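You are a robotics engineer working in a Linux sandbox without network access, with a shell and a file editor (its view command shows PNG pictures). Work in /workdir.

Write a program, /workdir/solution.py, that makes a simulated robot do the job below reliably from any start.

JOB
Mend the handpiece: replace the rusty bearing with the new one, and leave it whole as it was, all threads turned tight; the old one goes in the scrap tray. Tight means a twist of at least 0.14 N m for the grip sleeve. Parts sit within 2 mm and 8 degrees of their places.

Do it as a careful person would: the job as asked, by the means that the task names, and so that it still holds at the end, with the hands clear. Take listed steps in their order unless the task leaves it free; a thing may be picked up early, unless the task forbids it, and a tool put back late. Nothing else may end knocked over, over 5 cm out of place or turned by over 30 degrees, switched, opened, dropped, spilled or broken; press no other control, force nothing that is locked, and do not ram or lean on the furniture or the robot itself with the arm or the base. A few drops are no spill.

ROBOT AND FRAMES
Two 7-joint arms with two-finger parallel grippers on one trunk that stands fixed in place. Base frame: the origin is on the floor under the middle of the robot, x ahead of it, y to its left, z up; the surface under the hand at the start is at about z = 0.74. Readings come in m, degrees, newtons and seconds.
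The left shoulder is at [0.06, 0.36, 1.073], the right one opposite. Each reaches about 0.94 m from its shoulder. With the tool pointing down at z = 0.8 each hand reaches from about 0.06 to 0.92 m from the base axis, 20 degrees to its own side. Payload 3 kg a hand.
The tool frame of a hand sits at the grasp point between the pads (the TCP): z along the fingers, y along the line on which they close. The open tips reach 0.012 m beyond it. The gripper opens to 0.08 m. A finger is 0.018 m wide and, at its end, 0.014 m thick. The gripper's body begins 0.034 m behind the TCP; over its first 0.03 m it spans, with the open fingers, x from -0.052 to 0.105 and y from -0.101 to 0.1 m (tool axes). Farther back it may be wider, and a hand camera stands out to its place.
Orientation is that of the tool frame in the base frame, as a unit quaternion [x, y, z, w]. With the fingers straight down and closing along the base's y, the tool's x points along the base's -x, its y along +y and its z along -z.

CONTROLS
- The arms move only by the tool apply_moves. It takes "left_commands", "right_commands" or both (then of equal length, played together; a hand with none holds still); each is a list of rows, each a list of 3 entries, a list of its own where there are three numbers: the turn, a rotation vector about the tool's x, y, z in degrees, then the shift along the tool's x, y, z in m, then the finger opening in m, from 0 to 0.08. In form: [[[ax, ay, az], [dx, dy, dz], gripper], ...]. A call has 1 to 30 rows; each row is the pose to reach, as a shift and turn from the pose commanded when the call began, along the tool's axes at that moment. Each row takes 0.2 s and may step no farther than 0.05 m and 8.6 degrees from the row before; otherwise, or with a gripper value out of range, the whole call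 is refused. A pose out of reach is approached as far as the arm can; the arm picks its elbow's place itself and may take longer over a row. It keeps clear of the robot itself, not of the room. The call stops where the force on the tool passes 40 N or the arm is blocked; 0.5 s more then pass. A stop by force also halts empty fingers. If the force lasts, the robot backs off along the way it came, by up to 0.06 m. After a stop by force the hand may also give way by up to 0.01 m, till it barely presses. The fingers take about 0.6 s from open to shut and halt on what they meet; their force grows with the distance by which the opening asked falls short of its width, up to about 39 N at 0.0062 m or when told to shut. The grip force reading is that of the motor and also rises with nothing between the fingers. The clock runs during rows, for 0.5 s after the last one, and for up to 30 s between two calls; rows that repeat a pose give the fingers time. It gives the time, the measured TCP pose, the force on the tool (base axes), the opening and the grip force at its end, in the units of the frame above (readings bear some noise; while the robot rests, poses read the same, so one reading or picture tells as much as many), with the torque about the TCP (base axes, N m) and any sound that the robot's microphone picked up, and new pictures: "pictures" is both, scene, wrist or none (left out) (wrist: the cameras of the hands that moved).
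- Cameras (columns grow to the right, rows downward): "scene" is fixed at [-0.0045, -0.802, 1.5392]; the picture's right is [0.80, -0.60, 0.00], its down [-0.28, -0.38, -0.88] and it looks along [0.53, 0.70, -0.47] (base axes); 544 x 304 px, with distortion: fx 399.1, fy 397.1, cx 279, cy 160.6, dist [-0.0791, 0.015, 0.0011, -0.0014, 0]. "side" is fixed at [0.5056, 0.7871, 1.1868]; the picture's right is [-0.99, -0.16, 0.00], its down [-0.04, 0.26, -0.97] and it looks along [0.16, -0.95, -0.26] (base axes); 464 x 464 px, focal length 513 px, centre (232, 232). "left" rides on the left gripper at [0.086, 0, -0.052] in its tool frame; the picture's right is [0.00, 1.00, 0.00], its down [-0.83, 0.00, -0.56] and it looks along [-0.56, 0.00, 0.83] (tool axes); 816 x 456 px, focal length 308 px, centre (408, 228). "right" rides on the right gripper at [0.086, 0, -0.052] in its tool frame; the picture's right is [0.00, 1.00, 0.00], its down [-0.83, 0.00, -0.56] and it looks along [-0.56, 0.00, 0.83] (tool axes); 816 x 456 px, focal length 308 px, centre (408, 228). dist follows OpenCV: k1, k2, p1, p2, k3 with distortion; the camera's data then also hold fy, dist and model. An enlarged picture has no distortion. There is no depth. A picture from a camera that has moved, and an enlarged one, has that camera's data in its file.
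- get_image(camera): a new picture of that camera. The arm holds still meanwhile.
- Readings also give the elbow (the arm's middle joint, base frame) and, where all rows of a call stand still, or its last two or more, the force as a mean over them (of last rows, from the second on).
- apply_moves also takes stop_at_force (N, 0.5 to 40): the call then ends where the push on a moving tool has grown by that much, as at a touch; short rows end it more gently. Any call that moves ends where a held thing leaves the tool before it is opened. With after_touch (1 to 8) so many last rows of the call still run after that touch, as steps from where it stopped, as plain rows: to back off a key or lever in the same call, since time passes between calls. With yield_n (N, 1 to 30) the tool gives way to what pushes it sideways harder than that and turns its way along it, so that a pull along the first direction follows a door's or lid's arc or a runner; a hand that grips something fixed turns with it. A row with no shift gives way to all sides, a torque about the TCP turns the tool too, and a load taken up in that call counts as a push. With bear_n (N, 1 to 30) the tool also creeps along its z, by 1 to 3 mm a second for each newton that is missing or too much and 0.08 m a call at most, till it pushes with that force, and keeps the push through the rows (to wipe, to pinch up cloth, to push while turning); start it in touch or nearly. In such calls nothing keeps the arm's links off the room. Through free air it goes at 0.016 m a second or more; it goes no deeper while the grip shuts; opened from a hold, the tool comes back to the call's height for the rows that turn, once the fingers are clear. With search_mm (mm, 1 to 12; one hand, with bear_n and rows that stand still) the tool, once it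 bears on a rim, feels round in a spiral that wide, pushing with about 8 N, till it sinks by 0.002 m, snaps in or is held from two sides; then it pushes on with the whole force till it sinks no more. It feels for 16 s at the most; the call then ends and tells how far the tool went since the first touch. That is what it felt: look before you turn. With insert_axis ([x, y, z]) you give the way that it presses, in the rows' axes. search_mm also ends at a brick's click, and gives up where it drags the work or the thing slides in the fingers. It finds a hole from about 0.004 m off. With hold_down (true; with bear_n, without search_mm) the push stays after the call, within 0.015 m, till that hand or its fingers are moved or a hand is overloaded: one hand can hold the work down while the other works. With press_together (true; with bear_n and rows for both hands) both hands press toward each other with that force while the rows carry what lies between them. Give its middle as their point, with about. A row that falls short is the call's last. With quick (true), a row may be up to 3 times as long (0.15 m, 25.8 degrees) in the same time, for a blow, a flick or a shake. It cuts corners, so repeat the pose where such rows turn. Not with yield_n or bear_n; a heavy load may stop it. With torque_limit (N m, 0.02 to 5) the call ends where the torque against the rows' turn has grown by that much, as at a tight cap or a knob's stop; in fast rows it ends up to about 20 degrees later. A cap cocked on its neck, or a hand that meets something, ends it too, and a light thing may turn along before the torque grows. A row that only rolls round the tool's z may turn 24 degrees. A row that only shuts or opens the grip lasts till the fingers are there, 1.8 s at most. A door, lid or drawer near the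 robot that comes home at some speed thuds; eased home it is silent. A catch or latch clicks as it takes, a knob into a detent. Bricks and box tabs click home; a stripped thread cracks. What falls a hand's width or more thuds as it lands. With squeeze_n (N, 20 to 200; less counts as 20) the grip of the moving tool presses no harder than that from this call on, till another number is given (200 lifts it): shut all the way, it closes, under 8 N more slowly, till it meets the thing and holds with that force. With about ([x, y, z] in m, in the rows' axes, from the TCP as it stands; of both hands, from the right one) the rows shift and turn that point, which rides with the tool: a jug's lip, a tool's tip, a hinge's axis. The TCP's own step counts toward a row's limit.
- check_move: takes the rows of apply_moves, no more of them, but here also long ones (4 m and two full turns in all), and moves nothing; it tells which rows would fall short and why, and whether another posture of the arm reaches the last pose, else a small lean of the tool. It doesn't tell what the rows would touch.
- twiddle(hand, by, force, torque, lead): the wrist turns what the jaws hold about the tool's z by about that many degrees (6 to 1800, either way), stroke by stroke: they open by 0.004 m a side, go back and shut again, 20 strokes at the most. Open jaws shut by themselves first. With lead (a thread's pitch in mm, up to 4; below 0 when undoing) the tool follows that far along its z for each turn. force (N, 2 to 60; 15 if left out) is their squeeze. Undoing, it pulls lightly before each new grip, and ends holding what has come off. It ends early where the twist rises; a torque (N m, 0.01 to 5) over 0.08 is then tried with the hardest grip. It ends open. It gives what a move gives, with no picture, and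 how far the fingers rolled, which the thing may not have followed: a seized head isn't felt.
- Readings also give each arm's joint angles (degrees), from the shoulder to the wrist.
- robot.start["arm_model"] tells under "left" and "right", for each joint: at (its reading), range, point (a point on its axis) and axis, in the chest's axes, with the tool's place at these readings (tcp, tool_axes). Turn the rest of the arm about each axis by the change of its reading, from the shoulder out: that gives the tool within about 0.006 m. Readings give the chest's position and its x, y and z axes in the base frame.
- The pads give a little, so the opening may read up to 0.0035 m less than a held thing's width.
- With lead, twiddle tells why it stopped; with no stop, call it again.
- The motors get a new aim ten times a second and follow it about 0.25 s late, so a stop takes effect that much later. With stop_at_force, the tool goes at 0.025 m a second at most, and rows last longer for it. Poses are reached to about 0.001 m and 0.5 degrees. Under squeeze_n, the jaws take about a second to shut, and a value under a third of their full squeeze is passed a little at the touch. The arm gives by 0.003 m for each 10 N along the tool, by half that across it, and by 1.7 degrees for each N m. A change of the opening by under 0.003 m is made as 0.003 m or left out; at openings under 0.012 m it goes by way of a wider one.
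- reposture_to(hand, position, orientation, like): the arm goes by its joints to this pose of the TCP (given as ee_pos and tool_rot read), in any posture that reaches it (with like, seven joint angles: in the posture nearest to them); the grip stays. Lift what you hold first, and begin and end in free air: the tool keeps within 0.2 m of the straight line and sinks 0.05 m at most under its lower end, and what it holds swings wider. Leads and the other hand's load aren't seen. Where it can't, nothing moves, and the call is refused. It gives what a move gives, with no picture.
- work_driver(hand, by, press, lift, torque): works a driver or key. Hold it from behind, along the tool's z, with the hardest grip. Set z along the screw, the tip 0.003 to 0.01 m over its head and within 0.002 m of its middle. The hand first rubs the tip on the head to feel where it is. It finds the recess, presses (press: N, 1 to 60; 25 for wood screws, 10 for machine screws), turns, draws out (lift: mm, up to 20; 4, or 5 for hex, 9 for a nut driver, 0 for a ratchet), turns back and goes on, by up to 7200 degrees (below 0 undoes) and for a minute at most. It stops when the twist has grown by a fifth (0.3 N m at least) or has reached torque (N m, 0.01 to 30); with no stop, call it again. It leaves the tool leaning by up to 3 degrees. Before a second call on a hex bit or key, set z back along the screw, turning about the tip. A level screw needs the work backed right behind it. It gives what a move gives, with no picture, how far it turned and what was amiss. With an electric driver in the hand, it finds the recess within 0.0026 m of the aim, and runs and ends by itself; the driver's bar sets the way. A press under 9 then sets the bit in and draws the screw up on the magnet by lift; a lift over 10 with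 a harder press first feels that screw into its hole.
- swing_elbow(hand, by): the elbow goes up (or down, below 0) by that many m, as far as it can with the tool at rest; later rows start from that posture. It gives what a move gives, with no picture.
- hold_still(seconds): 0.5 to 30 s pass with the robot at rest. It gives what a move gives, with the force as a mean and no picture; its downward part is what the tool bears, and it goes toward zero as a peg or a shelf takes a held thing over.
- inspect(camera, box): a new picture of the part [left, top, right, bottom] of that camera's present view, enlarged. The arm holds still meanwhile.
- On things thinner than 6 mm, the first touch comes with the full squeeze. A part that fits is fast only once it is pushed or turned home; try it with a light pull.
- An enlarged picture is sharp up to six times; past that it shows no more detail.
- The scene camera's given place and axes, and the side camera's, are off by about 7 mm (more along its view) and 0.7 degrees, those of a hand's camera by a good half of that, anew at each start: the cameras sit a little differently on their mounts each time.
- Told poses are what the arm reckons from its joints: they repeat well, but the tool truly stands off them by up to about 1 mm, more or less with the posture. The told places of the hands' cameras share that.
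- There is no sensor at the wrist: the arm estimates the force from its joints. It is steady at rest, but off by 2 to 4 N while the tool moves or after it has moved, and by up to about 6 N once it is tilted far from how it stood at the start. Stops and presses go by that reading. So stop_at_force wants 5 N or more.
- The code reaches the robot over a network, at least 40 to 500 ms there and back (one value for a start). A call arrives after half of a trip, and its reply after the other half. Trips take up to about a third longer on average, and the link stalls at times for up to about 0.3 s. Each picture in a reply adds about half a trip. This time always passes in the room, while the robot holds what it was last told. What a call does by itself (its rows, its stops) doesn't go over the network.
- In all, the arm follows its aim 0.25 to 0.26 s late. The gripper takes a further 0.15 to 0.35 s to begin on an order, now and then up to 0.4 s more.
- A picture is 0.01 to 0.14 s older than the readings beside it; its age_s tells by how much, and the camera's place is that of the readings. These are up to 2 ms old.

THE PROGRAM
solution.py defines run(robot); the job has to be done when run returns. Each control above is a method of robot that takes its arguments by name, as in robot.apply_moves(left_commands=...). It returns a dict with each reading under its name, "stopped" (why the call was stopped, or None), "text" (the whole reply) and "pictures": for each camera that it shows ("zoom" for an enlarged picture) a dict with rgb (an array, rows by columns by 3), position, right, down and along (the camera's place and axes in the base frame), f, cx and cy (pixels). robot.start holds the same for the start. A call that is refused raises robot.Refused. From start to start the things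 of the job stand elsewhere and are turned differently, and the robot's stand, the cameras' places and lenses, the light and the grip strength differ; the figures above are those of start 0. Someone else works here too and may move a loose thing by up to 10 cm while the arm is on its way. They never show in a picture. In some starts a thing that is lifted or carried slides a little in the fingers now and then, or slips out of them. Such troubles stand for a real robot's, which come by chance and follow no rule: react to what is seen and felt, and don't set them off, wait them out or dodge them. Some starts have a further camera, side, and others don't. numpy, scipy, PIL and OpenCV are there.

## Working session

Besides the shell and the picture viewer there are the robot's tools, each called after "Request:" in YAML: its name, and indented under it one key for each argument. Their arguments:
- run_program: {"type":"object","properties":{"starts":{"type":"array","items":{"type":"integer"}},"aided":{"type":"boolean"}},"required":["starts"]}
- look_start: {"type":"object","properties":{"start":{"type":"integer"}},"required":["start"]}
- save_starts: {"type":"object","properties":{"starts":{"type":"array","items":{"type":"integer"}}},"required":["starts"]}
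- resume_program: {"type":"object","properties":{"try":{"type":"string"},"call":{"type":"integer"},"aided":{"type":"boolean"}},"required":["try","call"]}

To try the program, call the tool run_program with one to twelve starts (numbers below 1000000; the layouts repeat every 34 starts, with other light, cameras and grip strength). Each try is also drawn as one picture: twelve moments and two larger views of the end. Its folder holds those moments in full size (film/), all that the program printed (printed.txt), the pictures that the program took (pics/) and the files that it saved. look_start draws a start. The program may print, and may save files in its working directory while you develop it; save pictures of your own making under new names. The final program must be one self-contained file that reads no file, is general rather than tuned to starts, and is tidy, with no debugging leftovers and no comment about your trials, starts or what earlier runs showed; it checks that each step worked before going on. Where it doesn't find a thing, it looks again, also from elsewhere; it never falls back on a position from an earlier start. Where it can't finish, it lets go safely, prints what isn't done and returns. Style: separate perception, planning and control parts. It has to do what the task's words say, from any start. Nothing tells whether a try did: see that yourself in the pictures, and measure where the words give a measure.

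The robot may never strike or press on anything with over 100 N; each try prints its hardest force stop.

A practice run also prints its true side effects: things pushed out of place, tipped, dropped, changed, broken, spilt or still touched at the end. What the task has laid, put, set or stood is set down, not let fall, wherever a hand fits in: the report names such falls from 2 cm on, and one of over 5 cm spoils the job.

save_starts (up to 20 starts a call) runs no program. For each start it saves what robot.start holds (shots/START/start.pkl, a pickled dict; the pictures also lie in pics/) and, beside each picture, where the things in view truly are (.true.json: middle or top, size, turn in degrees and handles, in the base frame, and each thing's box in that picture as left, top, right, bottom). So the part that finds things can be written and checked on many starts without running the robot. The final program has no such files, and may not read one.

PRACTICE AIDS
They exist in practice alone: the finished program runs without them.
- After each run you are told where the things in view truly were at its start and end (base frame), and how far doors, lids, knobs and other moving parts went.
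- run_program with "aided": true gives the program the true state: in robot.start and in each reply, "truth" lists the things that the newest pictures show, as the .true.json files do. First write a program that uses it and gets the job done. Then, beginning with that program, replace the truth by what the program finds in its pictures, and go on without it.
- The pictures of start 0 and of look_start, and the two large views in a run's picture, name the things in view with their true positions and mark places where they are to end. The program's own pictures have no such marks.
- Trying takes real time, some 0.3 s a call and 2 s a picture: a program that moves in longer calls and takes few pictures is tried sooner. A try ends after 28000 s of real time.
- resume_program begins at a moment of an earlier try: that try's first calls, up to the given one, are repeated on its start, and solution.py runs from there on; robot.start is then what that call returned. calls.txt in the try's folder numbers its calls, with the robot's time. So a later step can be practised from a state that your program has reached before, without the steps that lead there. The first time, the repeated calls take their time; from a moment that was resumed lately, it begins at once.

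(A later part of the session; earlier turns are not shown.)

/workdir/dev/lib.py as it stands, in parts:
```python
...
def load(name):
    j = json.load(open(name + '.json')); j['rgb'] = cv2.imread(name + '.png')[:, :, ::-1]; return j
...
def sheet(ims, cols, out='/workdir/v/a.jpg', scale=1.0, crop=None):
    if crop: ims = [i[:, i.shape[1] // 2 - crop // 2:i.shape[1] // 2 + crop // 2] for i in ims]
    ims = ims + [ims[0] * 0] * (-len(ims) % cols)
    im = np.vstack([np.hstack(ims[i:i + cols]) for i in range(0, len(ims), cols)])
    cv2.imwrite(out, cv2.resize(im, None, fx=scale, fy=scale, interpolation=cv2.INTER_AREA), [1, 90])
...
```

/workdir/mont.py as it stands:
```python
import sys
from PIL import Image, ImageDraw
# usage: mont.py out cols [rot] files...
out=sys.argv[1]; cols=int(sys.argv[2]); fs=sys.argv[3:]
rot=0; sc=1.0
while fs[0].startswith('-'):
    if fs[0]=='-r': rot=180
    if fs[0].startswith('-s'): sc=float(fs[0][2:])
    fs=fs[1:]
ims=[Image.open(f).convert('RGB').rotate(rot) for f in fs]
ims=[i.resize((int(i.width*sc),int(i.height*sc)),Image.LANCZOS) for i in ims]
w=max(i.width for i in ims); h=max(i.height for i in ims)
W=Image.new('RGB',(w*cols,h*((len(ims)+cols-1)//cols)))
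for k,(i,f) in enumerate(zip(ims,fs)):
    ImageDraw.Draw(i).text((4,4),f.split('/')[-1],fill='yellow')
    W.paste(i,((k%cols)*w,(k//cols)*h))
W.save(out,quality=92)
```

```bash
cd /workdir/dev; time python3 cal6.py spacer spring sleeve bur
```

```text
spacer [6.0, 11.98, 3.38, 5.88] 0.78 0.41
    [-1.152  0.158 -0.558] tilt 0.5/0 sup 0.85 tool [-1.097  0.007 11.501]
    [-1.232  0.304 -1.058] tilt 0.3/0 sup 0.84 tool [-1.604 -0.036 12.011]
    [-0.611 -0.189 -1.044] tilt 2.1/3 sup 0.60 tool [-0.674  0.629 81.399]
    [ 0.027 -0.323 -1.82 ] tilt 1.2/0 sup 0.85 tool [-6.159 -0.048  9.856]
    [-0.57  -1.103 -0.169] tilt 1.8/0 sup 0.86 tool [-5.808  0.096  9.501]
spring [6.0, 10.03, 0.78, 4.42] 0.63 0.68
    [-1.094  0.566 -1.148] tilt 0.2/0 sup 0.65 tool [-1.458  0.043  8.965]
    [-1.292 -0.029 -1.213] tilt 0.9/0 sup 0.65 tool [-1.487  0.088  9.722]
    [ 0.891 -0.36   0.677] tilt 1.8/3 sup 0.48 tool [ 0.605  0.985 69.041]
    [ 0.507  0.369 -1.75 ] tilt 0.9/1 sup 0.80 tool [-6.417  0.002 10.316]
    [-1.093 -0.282  0.121] tilt 0.8/0 sup 0.80 tool [-5.609  0.128 10.411]
sleeve [13.52, 23.21, 11.46, 48.01, 8.96, 54.0, 7.85] 0.68 0.30
    [ 0.941 -0.436  0.504] tilt 0.3/0 sup 0.70 tool [ 1.394 -0.345 76.639]
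    [ 0.36  -0.164 -0.731] tilt 0.1/0 sup 0.81 tool [0.011 0.015 7.658]
    [ 0.686 -0.41   0.368] tilt 0.2/0 sup 0.82 tool [ 1.7    0.021 36.765]
    [ 0.919 -0.837  0.014] tilt 0.3/0 sup 0.72 tool [ 0.959  0.502 67.182]
    [ 0.213 -0.442 -0.138] tilt 0.2/0 sup 0.91 tool [-0.677  0.048  7.876]
    [ 0.986 -0.001  0.989] tilt 0.2/0 sup 0.87 tool [ 1.745  0.021 10.165]
    [-0.41  -0.098  0.599] tilt 0.4/0 sup 0.39 tool [ 2.258  0.085 33.344]
bur [1.16, 32.92, 3.1, 35.58, 42.98, 2.3, 46.02, 0.81, 48.0, 30.52] 0.68 0.36
    [-0.104 -0.501  0.204] tilt 0.6/0 sup 0.51 tool [-19.896   0.723  49.992]
    [ 1.065 -1.124  0.344] tilt 0.6/0 sup 0.94 tool [-9.155  0.122 22.727]
    [ 1.838 -1.03   1.893] tilt 2.8/2 sup 0.65 tool [-16.767  -0.487  50.041]
    [ 1.073 -0.548 -0.409] tilt 0.5/0 sup 0.94 tool [-9.005  0.102 22.624]
    [ 0.822  0.482 -1.105] tilt 0.7/0 sup 0.80 tool [-0.6   -0.077 20.272]
    [ 0.018 -0.16  -0.029] tilt 0.7/1 sup 0.80 tool [ 2.092 -0.11  36.429]
    [-0.045 -0.08   0.02 ] tilt 0.5/0 sup 0.55 tool [-0.421 -0.903 47.879]
    [ 1.506 -0.451  0.504] tilt 0.5/0 sup 0.57 tool [ 1.806 -0.242 46.911]
real	0m23.036s
user	0m23.749s
sys	0m0.488s
```

View /workdir/v/a.jpg

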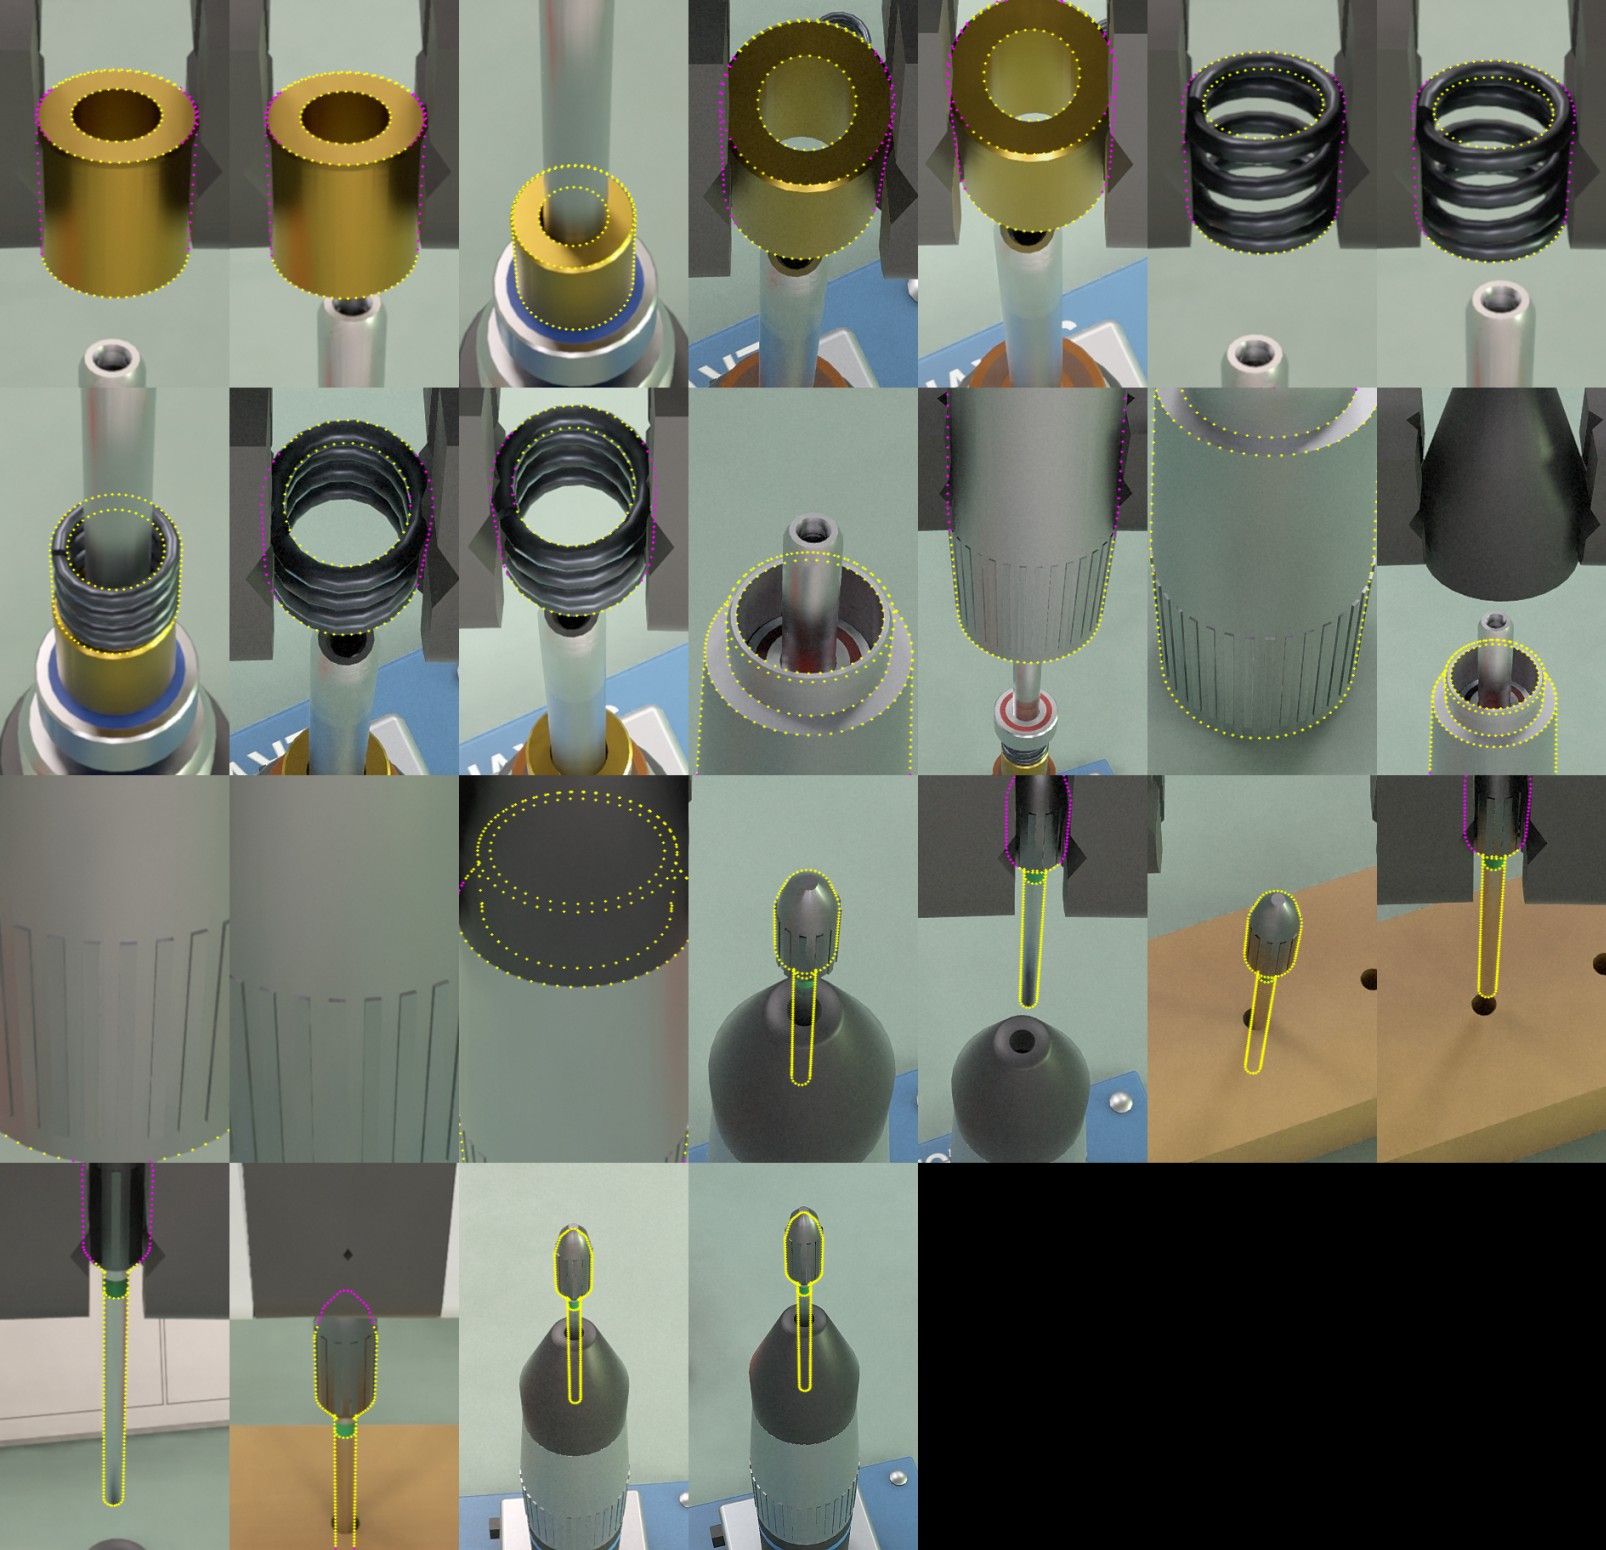

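```bash
cd /workdir/dev; ls ../shots/0 ../shots/0/pics; python3 - <<'E'
from lib import *
import glob
j=json.load(open(glob.glob('/workdir/shots/0/pics/*scene.true.json')[0]))
print(type(j)); 
for t in (j if isinstance(j,list) else j.get('things',j)): print(t)
E
ls ../runs/026_start0 ../runs/026_start0/pics | head -80
```

```text
../shots/0:
pics
start.pkl

../shots/0/pics:
000_left.json
000_left.png
000_left.true.json
000_right.json
000_right.png
000_right.true.json
000_scene.json
000_scene.png
000_scene.true.json
000_side.json
000_side.png
000_side.true.json
<class 'dict'>
{'name': 'bearing', 'centre': [0.598, -0.032, 0.743], 'size': [0.017, 0.017, 0.007], 'yaw': -76.0, 'tilt': 0, 'foot_top_z': [0.74, 0.747], 'box': [280, 239, 285, 244]}
{'name': 'grip sleeve', 'centre': [0.69, 0.07, 0.842], 'size': [0.027, 0.027, 0.054], 'yaw': -90.0, 'tilt': 0, 'foot_top_z': [0.815, 0.869], 'box': [282, 187, 290, 200]}
{'name': 'nose cone', 'centre': [0.69, 0.07, 0.877], 'size': [0.023, 0.023, 0.027], 'yaw': -90.0, 'tilt': 0, 'foot_top_z': [0.863, 0.89], 'box': [283, 178, 290, 188]}
{'name': 'grinding bur', 'centre': [0.69, 0.07, 0.892], 'size': [0.006, 0.006, 0.048], 'yaw': -90.0, 'tilt': 0, 'foot_top_z': [0.868, 0.917]}
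{'name': 'scrap tray', 'top': [0.715, -0.128, 0.744], 'size': [0.09, 0.07], 'yaw': 78.0}
{'name': 'scrap tray', 'centre': [0.715, -0.128, 0.751], 'size': [0.1, 0.08, 0.022], 'yaw': 78.0, 'tilt': 0, 'foot_top_z': [0.74, 0.762], 'box': [313, 226, 350, 256]}
../runs/026_start0:
bearing_far.json
bearing_far.png
block_far.json
block_far.png
cal_94_-110.json
cal_94_-110.png
cal_94_-180.json
cal_94_-180.png
cal_94_-40.json
cal_94_-40.png
cal_94_100.json
cal_94_100.png
cal_94_30.json
cal_94_30.png
cal_99_-100.json
cal_99_-100.png
cal_99_0.json
cal_99_0.png
cal_99_100.json
cal_99_100.png
calls.txt
film
film.png
fing_16.json
fing_16.png
fing_40.json
fing_40.png
fing_80.json
fing_80.png
pics
printed.txt
solution.py
survey0.json
survey0.png
survey1.json
survey1.png
survey2.json
survey2.png
survey3.json
survey3.png

../runs/026_start0/pics:
000_left.json
000_left.png
000_right.json
000_right.png
000_scene.json
000_scene.png
000_side.json
000_side.png
004_left.json
004_left.png
006_left.json
006_left.png
009_left.json
009_left.png
011_left.json
011_left.png
014_zoom.json
014_zoom.png
016_zoom.json
016_zoom.png
019_zoom.json
019_zoom.png
021_zoom.json
021_zoom.png
024_zoom.json
024_zoom.png
026_zoom.json
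026_zoom.png
029_zoom.json
029_zoom.png
031_zoom.json
031_zoom.png
035_zoom.json
035_zoom.png
037_zoom.json
037_zoom.png
040_zoom.json
```

View /workdir/start0/pics/000_scene.png

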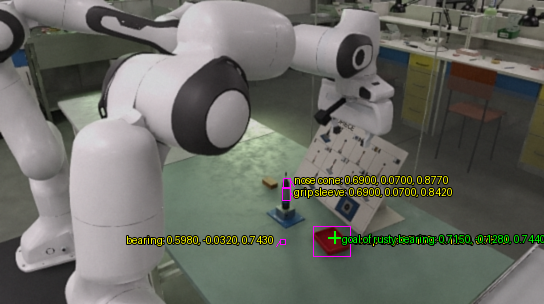

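```bash
cd /workdir/dev; python3 - <<'E'
from lib import *
import glob
L={}
for s in range(34):
    T={}
    for f in glob.glob(f'/workdir/shots/{s}/pics/*.true.json'):
        j=json.load(open(f))
        for k,v in j.items():
            if isinstance(v,list):
                for t in v:
                    if isinstance(t,dict) and 'centre' in t: T[t['name']]=t
    st=pickle.load(open(f'/workdir/shots/{s}/start.pkl','rb'))
    g=lambda n:(np.array(T[n]['centre'][:2]).round(3).tolist()+[T[n]['yaw']]) if n in T else None
    print(s,'H',g('grip sleeve'),'B',g('bearing'),'T',g('scrap tray'),[k for k in T if k not in('grip sleeve','bearing','scrap tray','nose cone','grinding bur')],'L',np.round(st['left_ee_pos'],2),'R',np.round(st['right_ee_pos'],2),np.round(st['chest position'],3),'side' in st['pictures'])
print(st.keys()); print(st['arm_model']['left'])
E
cat ../runs/026_start0/printed.txt | head -30; tail -40 ../runs/026_start0/solution.py
```

```text
0 H [0.69, 0.07, -90.0] B [0.598, -0.032, -76.0] T [0.715, -0.128, 78.0] [] L [0.52 0.24 1.14] R [ 0.65 -0.22  1.16] [-0.    -0.     1.073] True
1 H [0.66, -0.07, 90.0] B [0.572, -0.107, 26.0] T [0.667, 0.11, -142.0] ['bur block'] L [0.6  0.17 1.17] R [ 0.58 -0.33  1.18] [-0.    -0.     1.073] True
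2 H [0.74, 0.12, -90.0] B [0.689, -0.001, -58.0] T None ['bur block'] L [0.6  0.32 1.13] R [ 0.59 -0.13  1.19] [0.    0.    1.073] True
3 H [0.74, 0.17, -90.0] B [0.596, 0.231, -161.0] T [0.75, -0.08, -90.0] [] L [0.46 0.3  1.14] R [ 0.57 -0.11  1.11] [-0.    -0.     1.073] True
4 H [0.79, 0.07, -90.0] B [0.803, -0.056, -110.0] T None [] L [0.56 0.25 1.16] R [ 0.54 -0.16  1.2 ] [-0.     0.     1.073] True
5 H [0.79, 0.12, -90.0] B [0.785, 0.2, -59.0] T [0.826, -0.022, -111.0] [] L [0.46 0.29 1.1 ] R [ 0.64 -0.15  1.1 ] [ 0.    -0.     1.073] True
6 H [0.69, 0.07, -90.0] B [0.67, -0.036, 83.0] T None [] L [0.52 0.24 1.2 ] R [ 0.52 -0.18  1.17] [0.    0.    1.073] True
7 H [0.69, 0.17, -90.0] B [0.781, 0.009, 73.0] T [0.653, -0.048, 164.0] [] L [0.47 0.33 1.2 ] R [ 0.62 -0.14  1.16] [0.    0.    1.073] True
8 H [0.79, 0.17, -90.0] B [0.88, 0.079, -103.0] T [0.651, 0.085, -74.0] [] L [0.52 0.41 1.12] R [ 0.6  -0.1   1.15] [ 0.    -0.     1.073] True
9 H [0.74, 0.07, -90.0] B [0.629, 0.035, -139.0] T None [] L [0.56 0.25 1.17] R [ 0.47 -0.21  1.19] [-0.     0.     1.073] True
10 H [0.74, 0.07, -90.0] B [0.743, -0.027, -113.0] T None [] L [0.52 0.2  1.15] R [ 0.6  -0.3   1.13] [-0.     0.     1.073] True
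11 H [0.74, 0.07, -90.0] B [0.651, -0.051, 38.0] T [0.718, -0.133, -83.0] [] L [0.63 0.22 1.17] R [ 0.57 -0.26  1.13] [ 0.    -0.     1.073] True
12 H [0.74, 0.02, -90.0] B [0.658, 0.113, -169.0] T [0.63, -0.021, 154.0] [] L [0.5  0.23 1.09] R [ 0.62 -0.17  1.14] [-0.     0.     1.073] True
13 H [0.74, 0.07, -90.0] B [0.758, -0.093, 128.0] T None [] L [0.52 0.28 1.16] R [ 0.54 -0.24  1.2 ] [0.    0.    1.073] True
14 H [0.74, 0.17, -90.0] B [0.688, 0.052, 152.0] T None [] L [0.47 0.23 1.17] R [ 0.52 -0.17  1.19] [ 0.    -0.     1.073] True
15 H [0.79, 0.22, -90.0] B [0.701, 0.123, -135.0] T None [] L [0.42 0.3  1.17] R [ 0.64 -0.17  1.18] [-0.    -0.     1.073] True
16 H [0.69, 0.07, -90.0] B [0.802, 0.06, 31.0] T [0.727, -0.107, -97.0] [] L [0.52 0.28 1.16] R [ 0.65 -0.17  1.1 ] [-0.     0.     1.073] True
17 H [0.74, 0.07, -90.0] B [0.682, 0.157, -34.0] T None ['bur block'] L [0.57 0.23 1.12] R [ 0.49 -0.21  1.16] [-0.    -0.     1.073] True
18 H [0.74, 0.12, -90.0] B [0.664, 0.112, 43.0] T [0.67, -0.112, -85.0] [] L [0.48 0.26 1.18] R [ 0.61 -0.13  1.13] [0.    0.    1.073] True
19 H [0.74, 0.22, -90.0] B [0.632, 0.098, -62.0] T None [] L [0.53 0.44 1.13] R [ 0.61 -0.16  1.19] [0.    0.    1.073] True
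20 H [0.69, 0.07, -90.0] B [0.724, 0.17, 3.0] T [0.58, -0.105, 5.0] [] L [0.47 0.23 1.19] R [ 0.54 -0.21  1.11] [-0.    -0.     1.073] True
21 H [0.79, 0.17, -90.0] B [0.666, 0.227, 50.0] T [0.764, -0.057, -152.0] [] L [0.52 0.36 1.15] R [ 0.56 -0.17  1.12] [-0.     0.     1.073] True
22 H [0.79, 0.17, -90.0] B [0.833, 0.068, -171.0] T None [] L [0.46 0.28 1.16] R [ 0.57 -0.09  1.17] [0.    0.    1.073] True
23 H [0.69, 0.07, -90.0] B [0.752, -0.093, 11.0] T None ['bur block'] L [0.52 0.24 1.11] R [ 0.47 -0.21  1.14] [-0.     0.     1.073] True
24 H [0.69, 0.12, -90.0] B [0.77, 0.024, 67.0] T [0.613, -0.106, -164.0] ['bur block'] L [0.58 0.31 1.14] R [ 0.51 -0.13  1.11] [0.    0.    1.073] True
25 H [0.74, 0.07, -90.0] B [0.671, -0.08, 6.0] T [0.671, -0.161, 160.0] [] L [0.51 0.23 1.11] R [ 0.66 -0.24  1.12] [0.    0.    1.073] True
26 H [0.79, 0.17, -90.0] B [0.83, 0.075, -42.0] T None [] L [0.55 0.41 1.2 ] R [ 0.62 -0.11  1.2 ] [0.    0.    1.073] True
27 H [0.74, 0.22, -90.0] B [0.635, 0.261, -4.0] T None [] L [0.44 0.37 1.15] R [ 0.4  -0.07  1.12] [-0.     0.     1.073] True
28 H [0.66, -0.07, 90.0] B [0.582, -0.002, 92.0] T None ['leaflet', 'bur block'] L [0.49 0.15 1.12] R [ 0.52 -0.22  1.17] [-0.     0.     1.073] True
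29 H [0.74, 0.12, -90.0] B [0.787, 0.228, 15.0] T [0.741, -0.092, 175.0] [] L [0.53 0.3  1.17] R [ 0.61 -0.16  1.14] [ 0.    -0.     1.073] True
30 H [0.74, 0.22, -90.0] B [0.673, 0.102, 108.0] T [0.747, 0.0, -171.0] [] L [0.51 0.37 1.16] R [ 0.66 -0.08  1.14] [-0.     0.     1.073] True
31 H [0.74, 0.17, -90.0] B [0.713, -0.004, 102.0] T [0.75, -0.08, -90.0] [] L [0.53 0.36 1.16] R [ 0.66 -0.14  1.18] [ 0.    -0.     1.073] True
32 H [0.74, 0.22, -90.0] B [0.655, 0.232, -110.0] T [0.688, -0.009, 17.0] [] L [0.5  0.45 1.2 ] R [ 0.66 -0.16  1.15] [0.    0.    1.073] True
33 H [0.74, 0.22, -90.0] B [0.763, 0.034, 45.0] T None [] L [0.52 0.46 1.2 ] R [ 0.65 -0.09  1.17] [-0.    -0.     1.073] True
dict_keys(['stopped', 'text', 'time_s', 'left_ee_pos', 'left_tool_rot', 'left_wrist_force', 'left_wrist_torque', 'left_width', 'left_grasp_force', 'left_joint angles', 'left_elbow', 'right_ee_pos', 'right_tool_rot', 'right_wrist_force', 'right_wrist_torque', 'right_width', 'right_grasp_force', 'right_joint angles', 'right_elbow', 'chest position', 'chest axes', 'pictures', 'arm_model'])
{'at': [-8.73, -16.32, -2.75, 117.5, -0.79, 78.8, -11.23], 'range': [[-164.0, 164.0], [-99.0, 99.0], [-164.0, 164.0], [6.0, 174.0], [-164.0, 164.0], [-33.0, 179.0], [-209.0, 119.0]], 'point': [[0.06, 0.36, 0.0], [0.06, 0.36, 0.0], [-0.0278, 0.3465, 0.3033], [0.0498, 0.3624, 0.3264], [0.4348, 0.4399, 0.3328], [0.4348, 0.4399, 0.3328], [0.5211, 0.457, 0.2258]], 'axis': [[0.0, 0.0, -1.0], [-0.1518, 0.9884, 0.0], [0.2778, 0.0427, -0.9597], [-0.1971, 0.9803, -0.0135], [-0.9622, -0.1908, 0.1942], [-0.1945, 0.9809, 0.0], [-0.0001, 0.0, 1.0]], 'slides': [False, False, False, False, False, False, False], 'tcp': [0.5211, 0.457, 0.1258], 'tool_axes': [[-1.0, 0.0003, -0.0001], [0.0003, 1.0, 0.0], [0.0001, 0.0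, -1.0]]}
    p0 = np.array([P[0], P[1], 0.0]); arm = P[2]
    a = 0.0; z = L.ap[2]; sg = 1; first = True
    while abs(z1 - z) > 1e-5:
        poses = []
        for k in range(max(1, 30 // n)):
            dz = np.clip(z1 - z, -per, per)
            if abs(dz) < 1e-5: break
            for i in range(1, n + 1):
                Q = rm([0, 0, a + (sg * amp - a) * i / n])
                poses.append((p0 + Q @ arm + Z(z + dz * i / n), Q @ R))
            a = sg * amp; z += dz; sg = -sg
            if k >= 1: break
        L.play(poses, free=False)
        if log is not None: log.append('%.1f/%.1f:%.0f,%.0f,%.0f' % (L.p[2] * 1e3, z * 1e3, *L.F))
        if L.r['stopped'] or (until and until(L)): break
    m = int(np.ceil(abs(a) / (8 if tilted else 20)))
    if m and not L.r['stopped']:
        L.play([(p0 + rm([0, 0, a * (1 - i / m)]) @ arm + Z(z), rm([0, 0, a * (1 - i / m)]) @ R) for i in range(1, m + 1)], free=False)
    if log is not None: log.append('end %.1f:%.0f,%.0f,%.0f w %.4f %s' % (L.p[2] * 1e3, *L.F, L.w, L.r['stopped'] or ''))
def run(robot):
    T = {t['name']: np.array(t['centre']) * [1, 1, 0] for t in robot.start['truth'] if 'centre' in t}
    H = T['grip sleeve']; side = 'left' if H[1] > -0.03 else 'right'; sg = 1 if side == 'left' else -1
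    L, O = Hand(robot, side), Hand(robot, 'right' if sg > 0 else 'left')
    O.go([0.35, -sg * 0.45, 1.2])
    S = np.array([0.06, sg * 0.36, 0]); d = (H - S) / np.linalg.norm(H - S); rad = np.degrees(np.arctan2(d[1], d[0]))
    def shot(n):
        r = robot.get_image(camera=side); save(n, r['pictures'][side], r.get('truth'), L.w)
    st = S + d * min(0.68, np.linalg.norm(H - S)) + Z(1.12)
    for k, rel in enumerate([90, 0, -90, -180]):
        L.go(st, tool(rad + 180 + sg * rel)); shot('survey%d' % k)
    for z, rels in ((0.94, (-180, -110, -40, 30, 100)), (0.99, (100, 0, -100))):
        for rel in rels:
            L.go(H + Z(z), tool(rad + 180 + sg * rel)); L.zoom(H + Z(0.882), 0.075, 'cal_%d_%d' % (z * 100, rel))
    L.go(R=tool(rad + 180))
    for w in (0.08, 0.04, 0.016):
        L.jaws(w); L.zoom(L.p, w * 0.55 + 0.025, 'fing_%d' % (w * 1000))
    L.jaws(0.03)
    for n, P, z in (('block', H + sg * np.array([0.08, 0.2, 0]), 0.76), ('bearing', T['bearing'], 0.745)):
        d = (P - S) / np.linalg.norm(P - S); R = tool(np.degrees(np.arctan2(d[1], d[0])) + 180, -15)
        L.go(P - 0.04 * d + Z(0.99), R); L.zoom(P + Z(z), 0.1, n + '_far')
```

```bash
cd /workdir; python3 mont.py v/a.jpg 2 runs/026_start0/survey[0-3].png runs/026_start1/survey[0-3].png
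```

```text
(no output)
```

View /workdir/v/a.jpg

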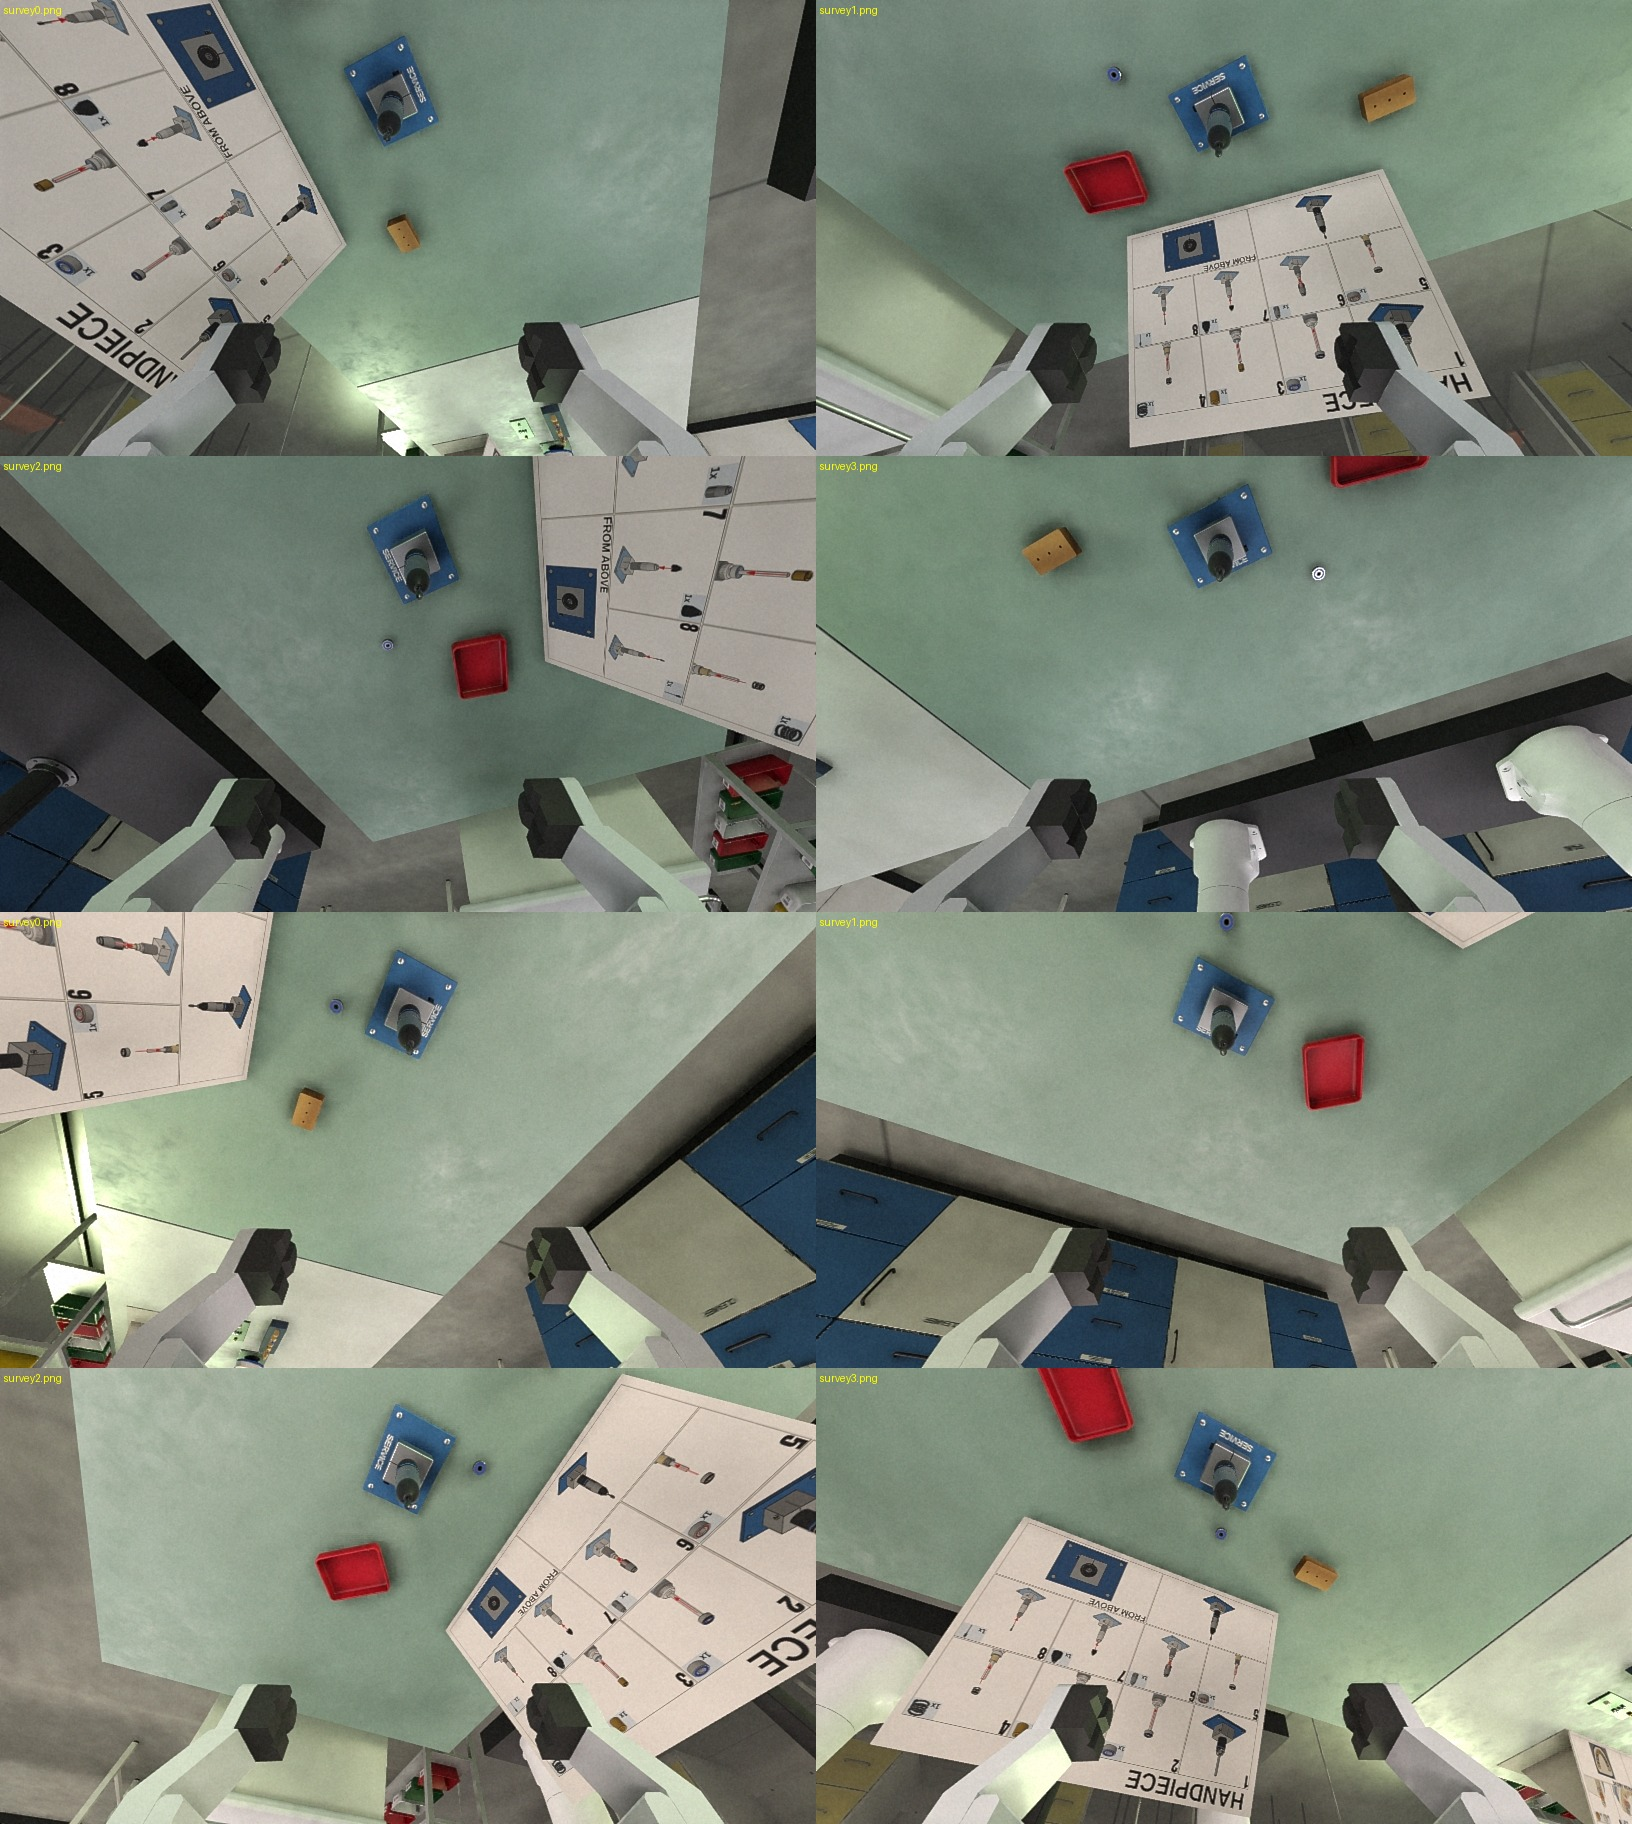

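```bash
cd /workdir/dev; grep -h -i "twiddle\|come off\|twist at\|heard" ../runs/*/printed.txt | cut -c1-420 | sed 's/t=.*stop=/stop=/' | sort | uniq -c | sort -rn | head -24; python3 - <<'E'
from lib import *
for s in (28,):
    for f in glob.glob(f'/workdir/shots/{s}/pics/*.true.json'):
        for k,v in json.load(open(f)).items():
            if isinstance(v,list):
                for t in v:
                    if isinstance(t,dict) and t['name'] in('leaflet','bur block'): print(t)
ims=[]
for s in range(34):
    st=pickle.load(open(f'/workdir/shots/{s}/start.pkl','rb'))
    for side in ('left','right'):
        ims.append(cv2.resize(st['pictures'][side]['rgb'][::-1,::-1,::-1],None,fx=.3,fy=.3,interpolation=cv2.INTER_AREA))
sheet(ims,8)
print(st['arm_model']['right']['range'])
E
```

```text
      1 sleeve_tw1 [0.69  0.07  0.842] 0 hand [0.6891 0.0695 0.8532] [ 0.9  0.3 -0.8] 0.0407 the twist at the wrist rose to the torque asked for
      1 sl [([0.69, 0.07, 0.842], -90.0, 0)] hand [0.6904 0.0684 0.8512] [ 1.3 -0.5 -0.6] 0.0384 the twist at the wrist rose to the torque asked for
      1 sl [([0.69, 0.07, 0.842], -90.0, 0)] hand [0.6903 0.0692 0.8505] [ 0.6 -0.9 -0.1] 0.0381 the twist at the wrist rose to the torque asked for
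      1 sl [([0.69, 0.07, 0.842], -90.0, 0)] hand [0.6903 0.0689 0.8509] [-0.1 -0.1 -0.5] 0.0382 the twist at the wrist rose to the torque asked for
      1 sl [([0.69, 0.07, 0.842], -83.0, 0)] hand [0.6904 0.0691 0.8504] [ 0.3 -0.3 -0.9] 0.0381 the twist at the wrist rose to the torque asked for
      1 sl [([0.69, 0.07, 0.842], -76.0, 0)] hand [0.6904 0.0692 0.8503] [-0.2 -1.7 -0.3] 0.0391 the twist at the wrist rose to the torque asked for
      1 sl [([0.69, 0.07, 0.842], -74.0, 0)] hand [0.6905 0.0693 0.8502] [ 1.  -0.8 -0.8] 0.0391 the twist at the wrist rose to the torque asked for
      1 [{'by': 360, 'force': 30, 'lead': 1.0, 'torque': 0.4}] stop=the twist at the wrist rose to the torque asked for ['fingers rolled: 1.0', 'strokes: 2', 'stopped: the twist at the wrist rose to the torque asked for']
      1 [{'by': 360, 'force': 30, 'lead': 1.0, 'torque': 0.3}] stop=the twist at the wrist rose to the torque asked for ['fingers rolled: 2.0', 'strokes: 2', 'stopped: the twist at the wrist rose to the torque asked for']
      1 [{'by': 360, 'force': 30, 'lead': 1.0, 'torque': 0.2}] stop=the twist at the wrist rose to the torque asked for ['fingers rolled: 2.0', 'strokes: 2', 'stopped: the twist at the wrist rose to the torque asked for']
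      1 [{'by': 360, 'force': 30, 'lead': 1.0, 'torque': 0.25}] stop=the twist at the wrist rose to the torque asked for ['fingers rolled: 1.0', 'strokes: 2', 'stopped: the twist at the wrist rose to the torque asked for']
      1 [{'by': 360, 'force': 30, 'lead': 1.0, 'torque': 0.1}] stop=the twist at the wrist rose to the torque asked for ['fingers rolled: 124.0', 'strokes: 3', 'stopped: the twist at the wrist rose to the torque asked for']
      1 [{'by': 360, 'force': 30, 'lead': 1.0, 'torque': 0.14}] stop=the twist at the wrist rose to the torque asked for ['fingers rolled: 11.0', 'strokes: 2', 'stopped: the twist at the wrist rose to the torque asked for']
      1 [up] stop= ['heard: thud', 'stops so far: 4, the hardest at 65 N']
      1 [tw] stop=the twist at the wrist rose to the torque asked for ['fingers rolled: 125.0', 'strokes: 3', 'stopped: the twist at the wrist rose to the torque asked for']
      1 [tw] stop=it has come off its thread and is still held ['fingers rolled: -720.0', 'strokes: 5', 'stopped: it has come off its thread and is still held']
      1 [tw] stop=it has come off its thread and is still held ['fingers rolled: -180.0', 'strokes: 2', 'stopped: it has come off its thread and is still held']
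      1 [turn] stop=None ['heard: pop']
      1 [turn] stop= ['left hand out of reach, approached as far as the arm can: row 4 (row 4: joint 7 at its end (1 is at the shoulder); short by 0.0 m and 13.0 degrees)', 'heard: pop']
      1 [shut] stop= ['heard: pop']
      1 [pull] stop=stopped in row 2 (left hand): the force on the tool changed by as much ['heard: snap']
      1 [pull] stop=None ["left joints allow a turn about the tool's z of: [260.0, -100.0]", 'heard: pop']
      1 [pull] stop= ['heard: snap']
      1 [pull] stop= ['heard: pop']
{'name': 'leaflet', 'centre': [0.381, 0.015, 0.873], 'size': [0.42, 0.193, 0.265], 'yaw': 89.0, 'tilt': 0, 'foot_top_z': [0.74, 1.005], 'box': [259, 149, 459, 339]}
{'name': 'bur block', 'centre': [0.58, -0.27, 0.75], 'size': [0.06, 0.034, 0.02], 'yaw': 90.0, 'tilt': 0, 'foot_top_z': [0.74, 0.76], 'box': [194, 252, 219, 270]}
{'name': 'leaflet', 'centre': [0.381, 0.015, 0.873], 'size': [0.42, 0.193, 0.265], 'yaw': 89.0, 'tilt': 0, 'foot_top_z': [0.74, 1.005], 'box': [77, 77, 246, 269]}
{'name': 'bur block', 'centre': [0.58, -0.27, 0.75], 'size': [0.06, 0.034, 0.02], 'yaw': 90.0, 'tilt': 0, 'foot_top_z': [0.74, 0.76], 'box': [160, 296, 190, 327]}
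{'name': 'leaflet', 'centre': [0.381, 0.015, 0.873], 'size': [0.42, 0.193, 0.265], 'yaw': 89.0, 'tilt': 0, 'foot_top_z': [0.74, 1.005], 'box': [421, 0, 816, 58]}
{'name': 'bur block', 'centre': [0.58, -0.27, 0.75], 'size': [0.06, 0.034, 0.02], 'yaw': 90.0, 'tilt': 0, 'foot_top_z': [0.74, 0.76], 'box': [350, 118, 391, 145]}
{'name': 'leaflet', 'centre': [0.381, 0.015, 0.873], 'size': [0.42, 0.193, 0.265], 'yaw': 89.0, 'tilt': 0, 'foot_top_z': [0.74, 1.005], 'box': [0, 0, 513, 88]}
{'name': 'bur block', 'centre': [0.58, -0.27, 0.75], 'size': [0.06, 0.034, 0.02], 'yaw': 90.0, 'tilt': 0, 'foot_top_z': [0.74, 0.76], 'box': [88, 148, 150, 176]}
[[-164.0, 164.0], [-99.0, 99.0], [-164.0, 164.0], [6.0, 174.0], [-164.0, 164.0], [-33.0, 179.0], [-209.0, 119.0]]
```

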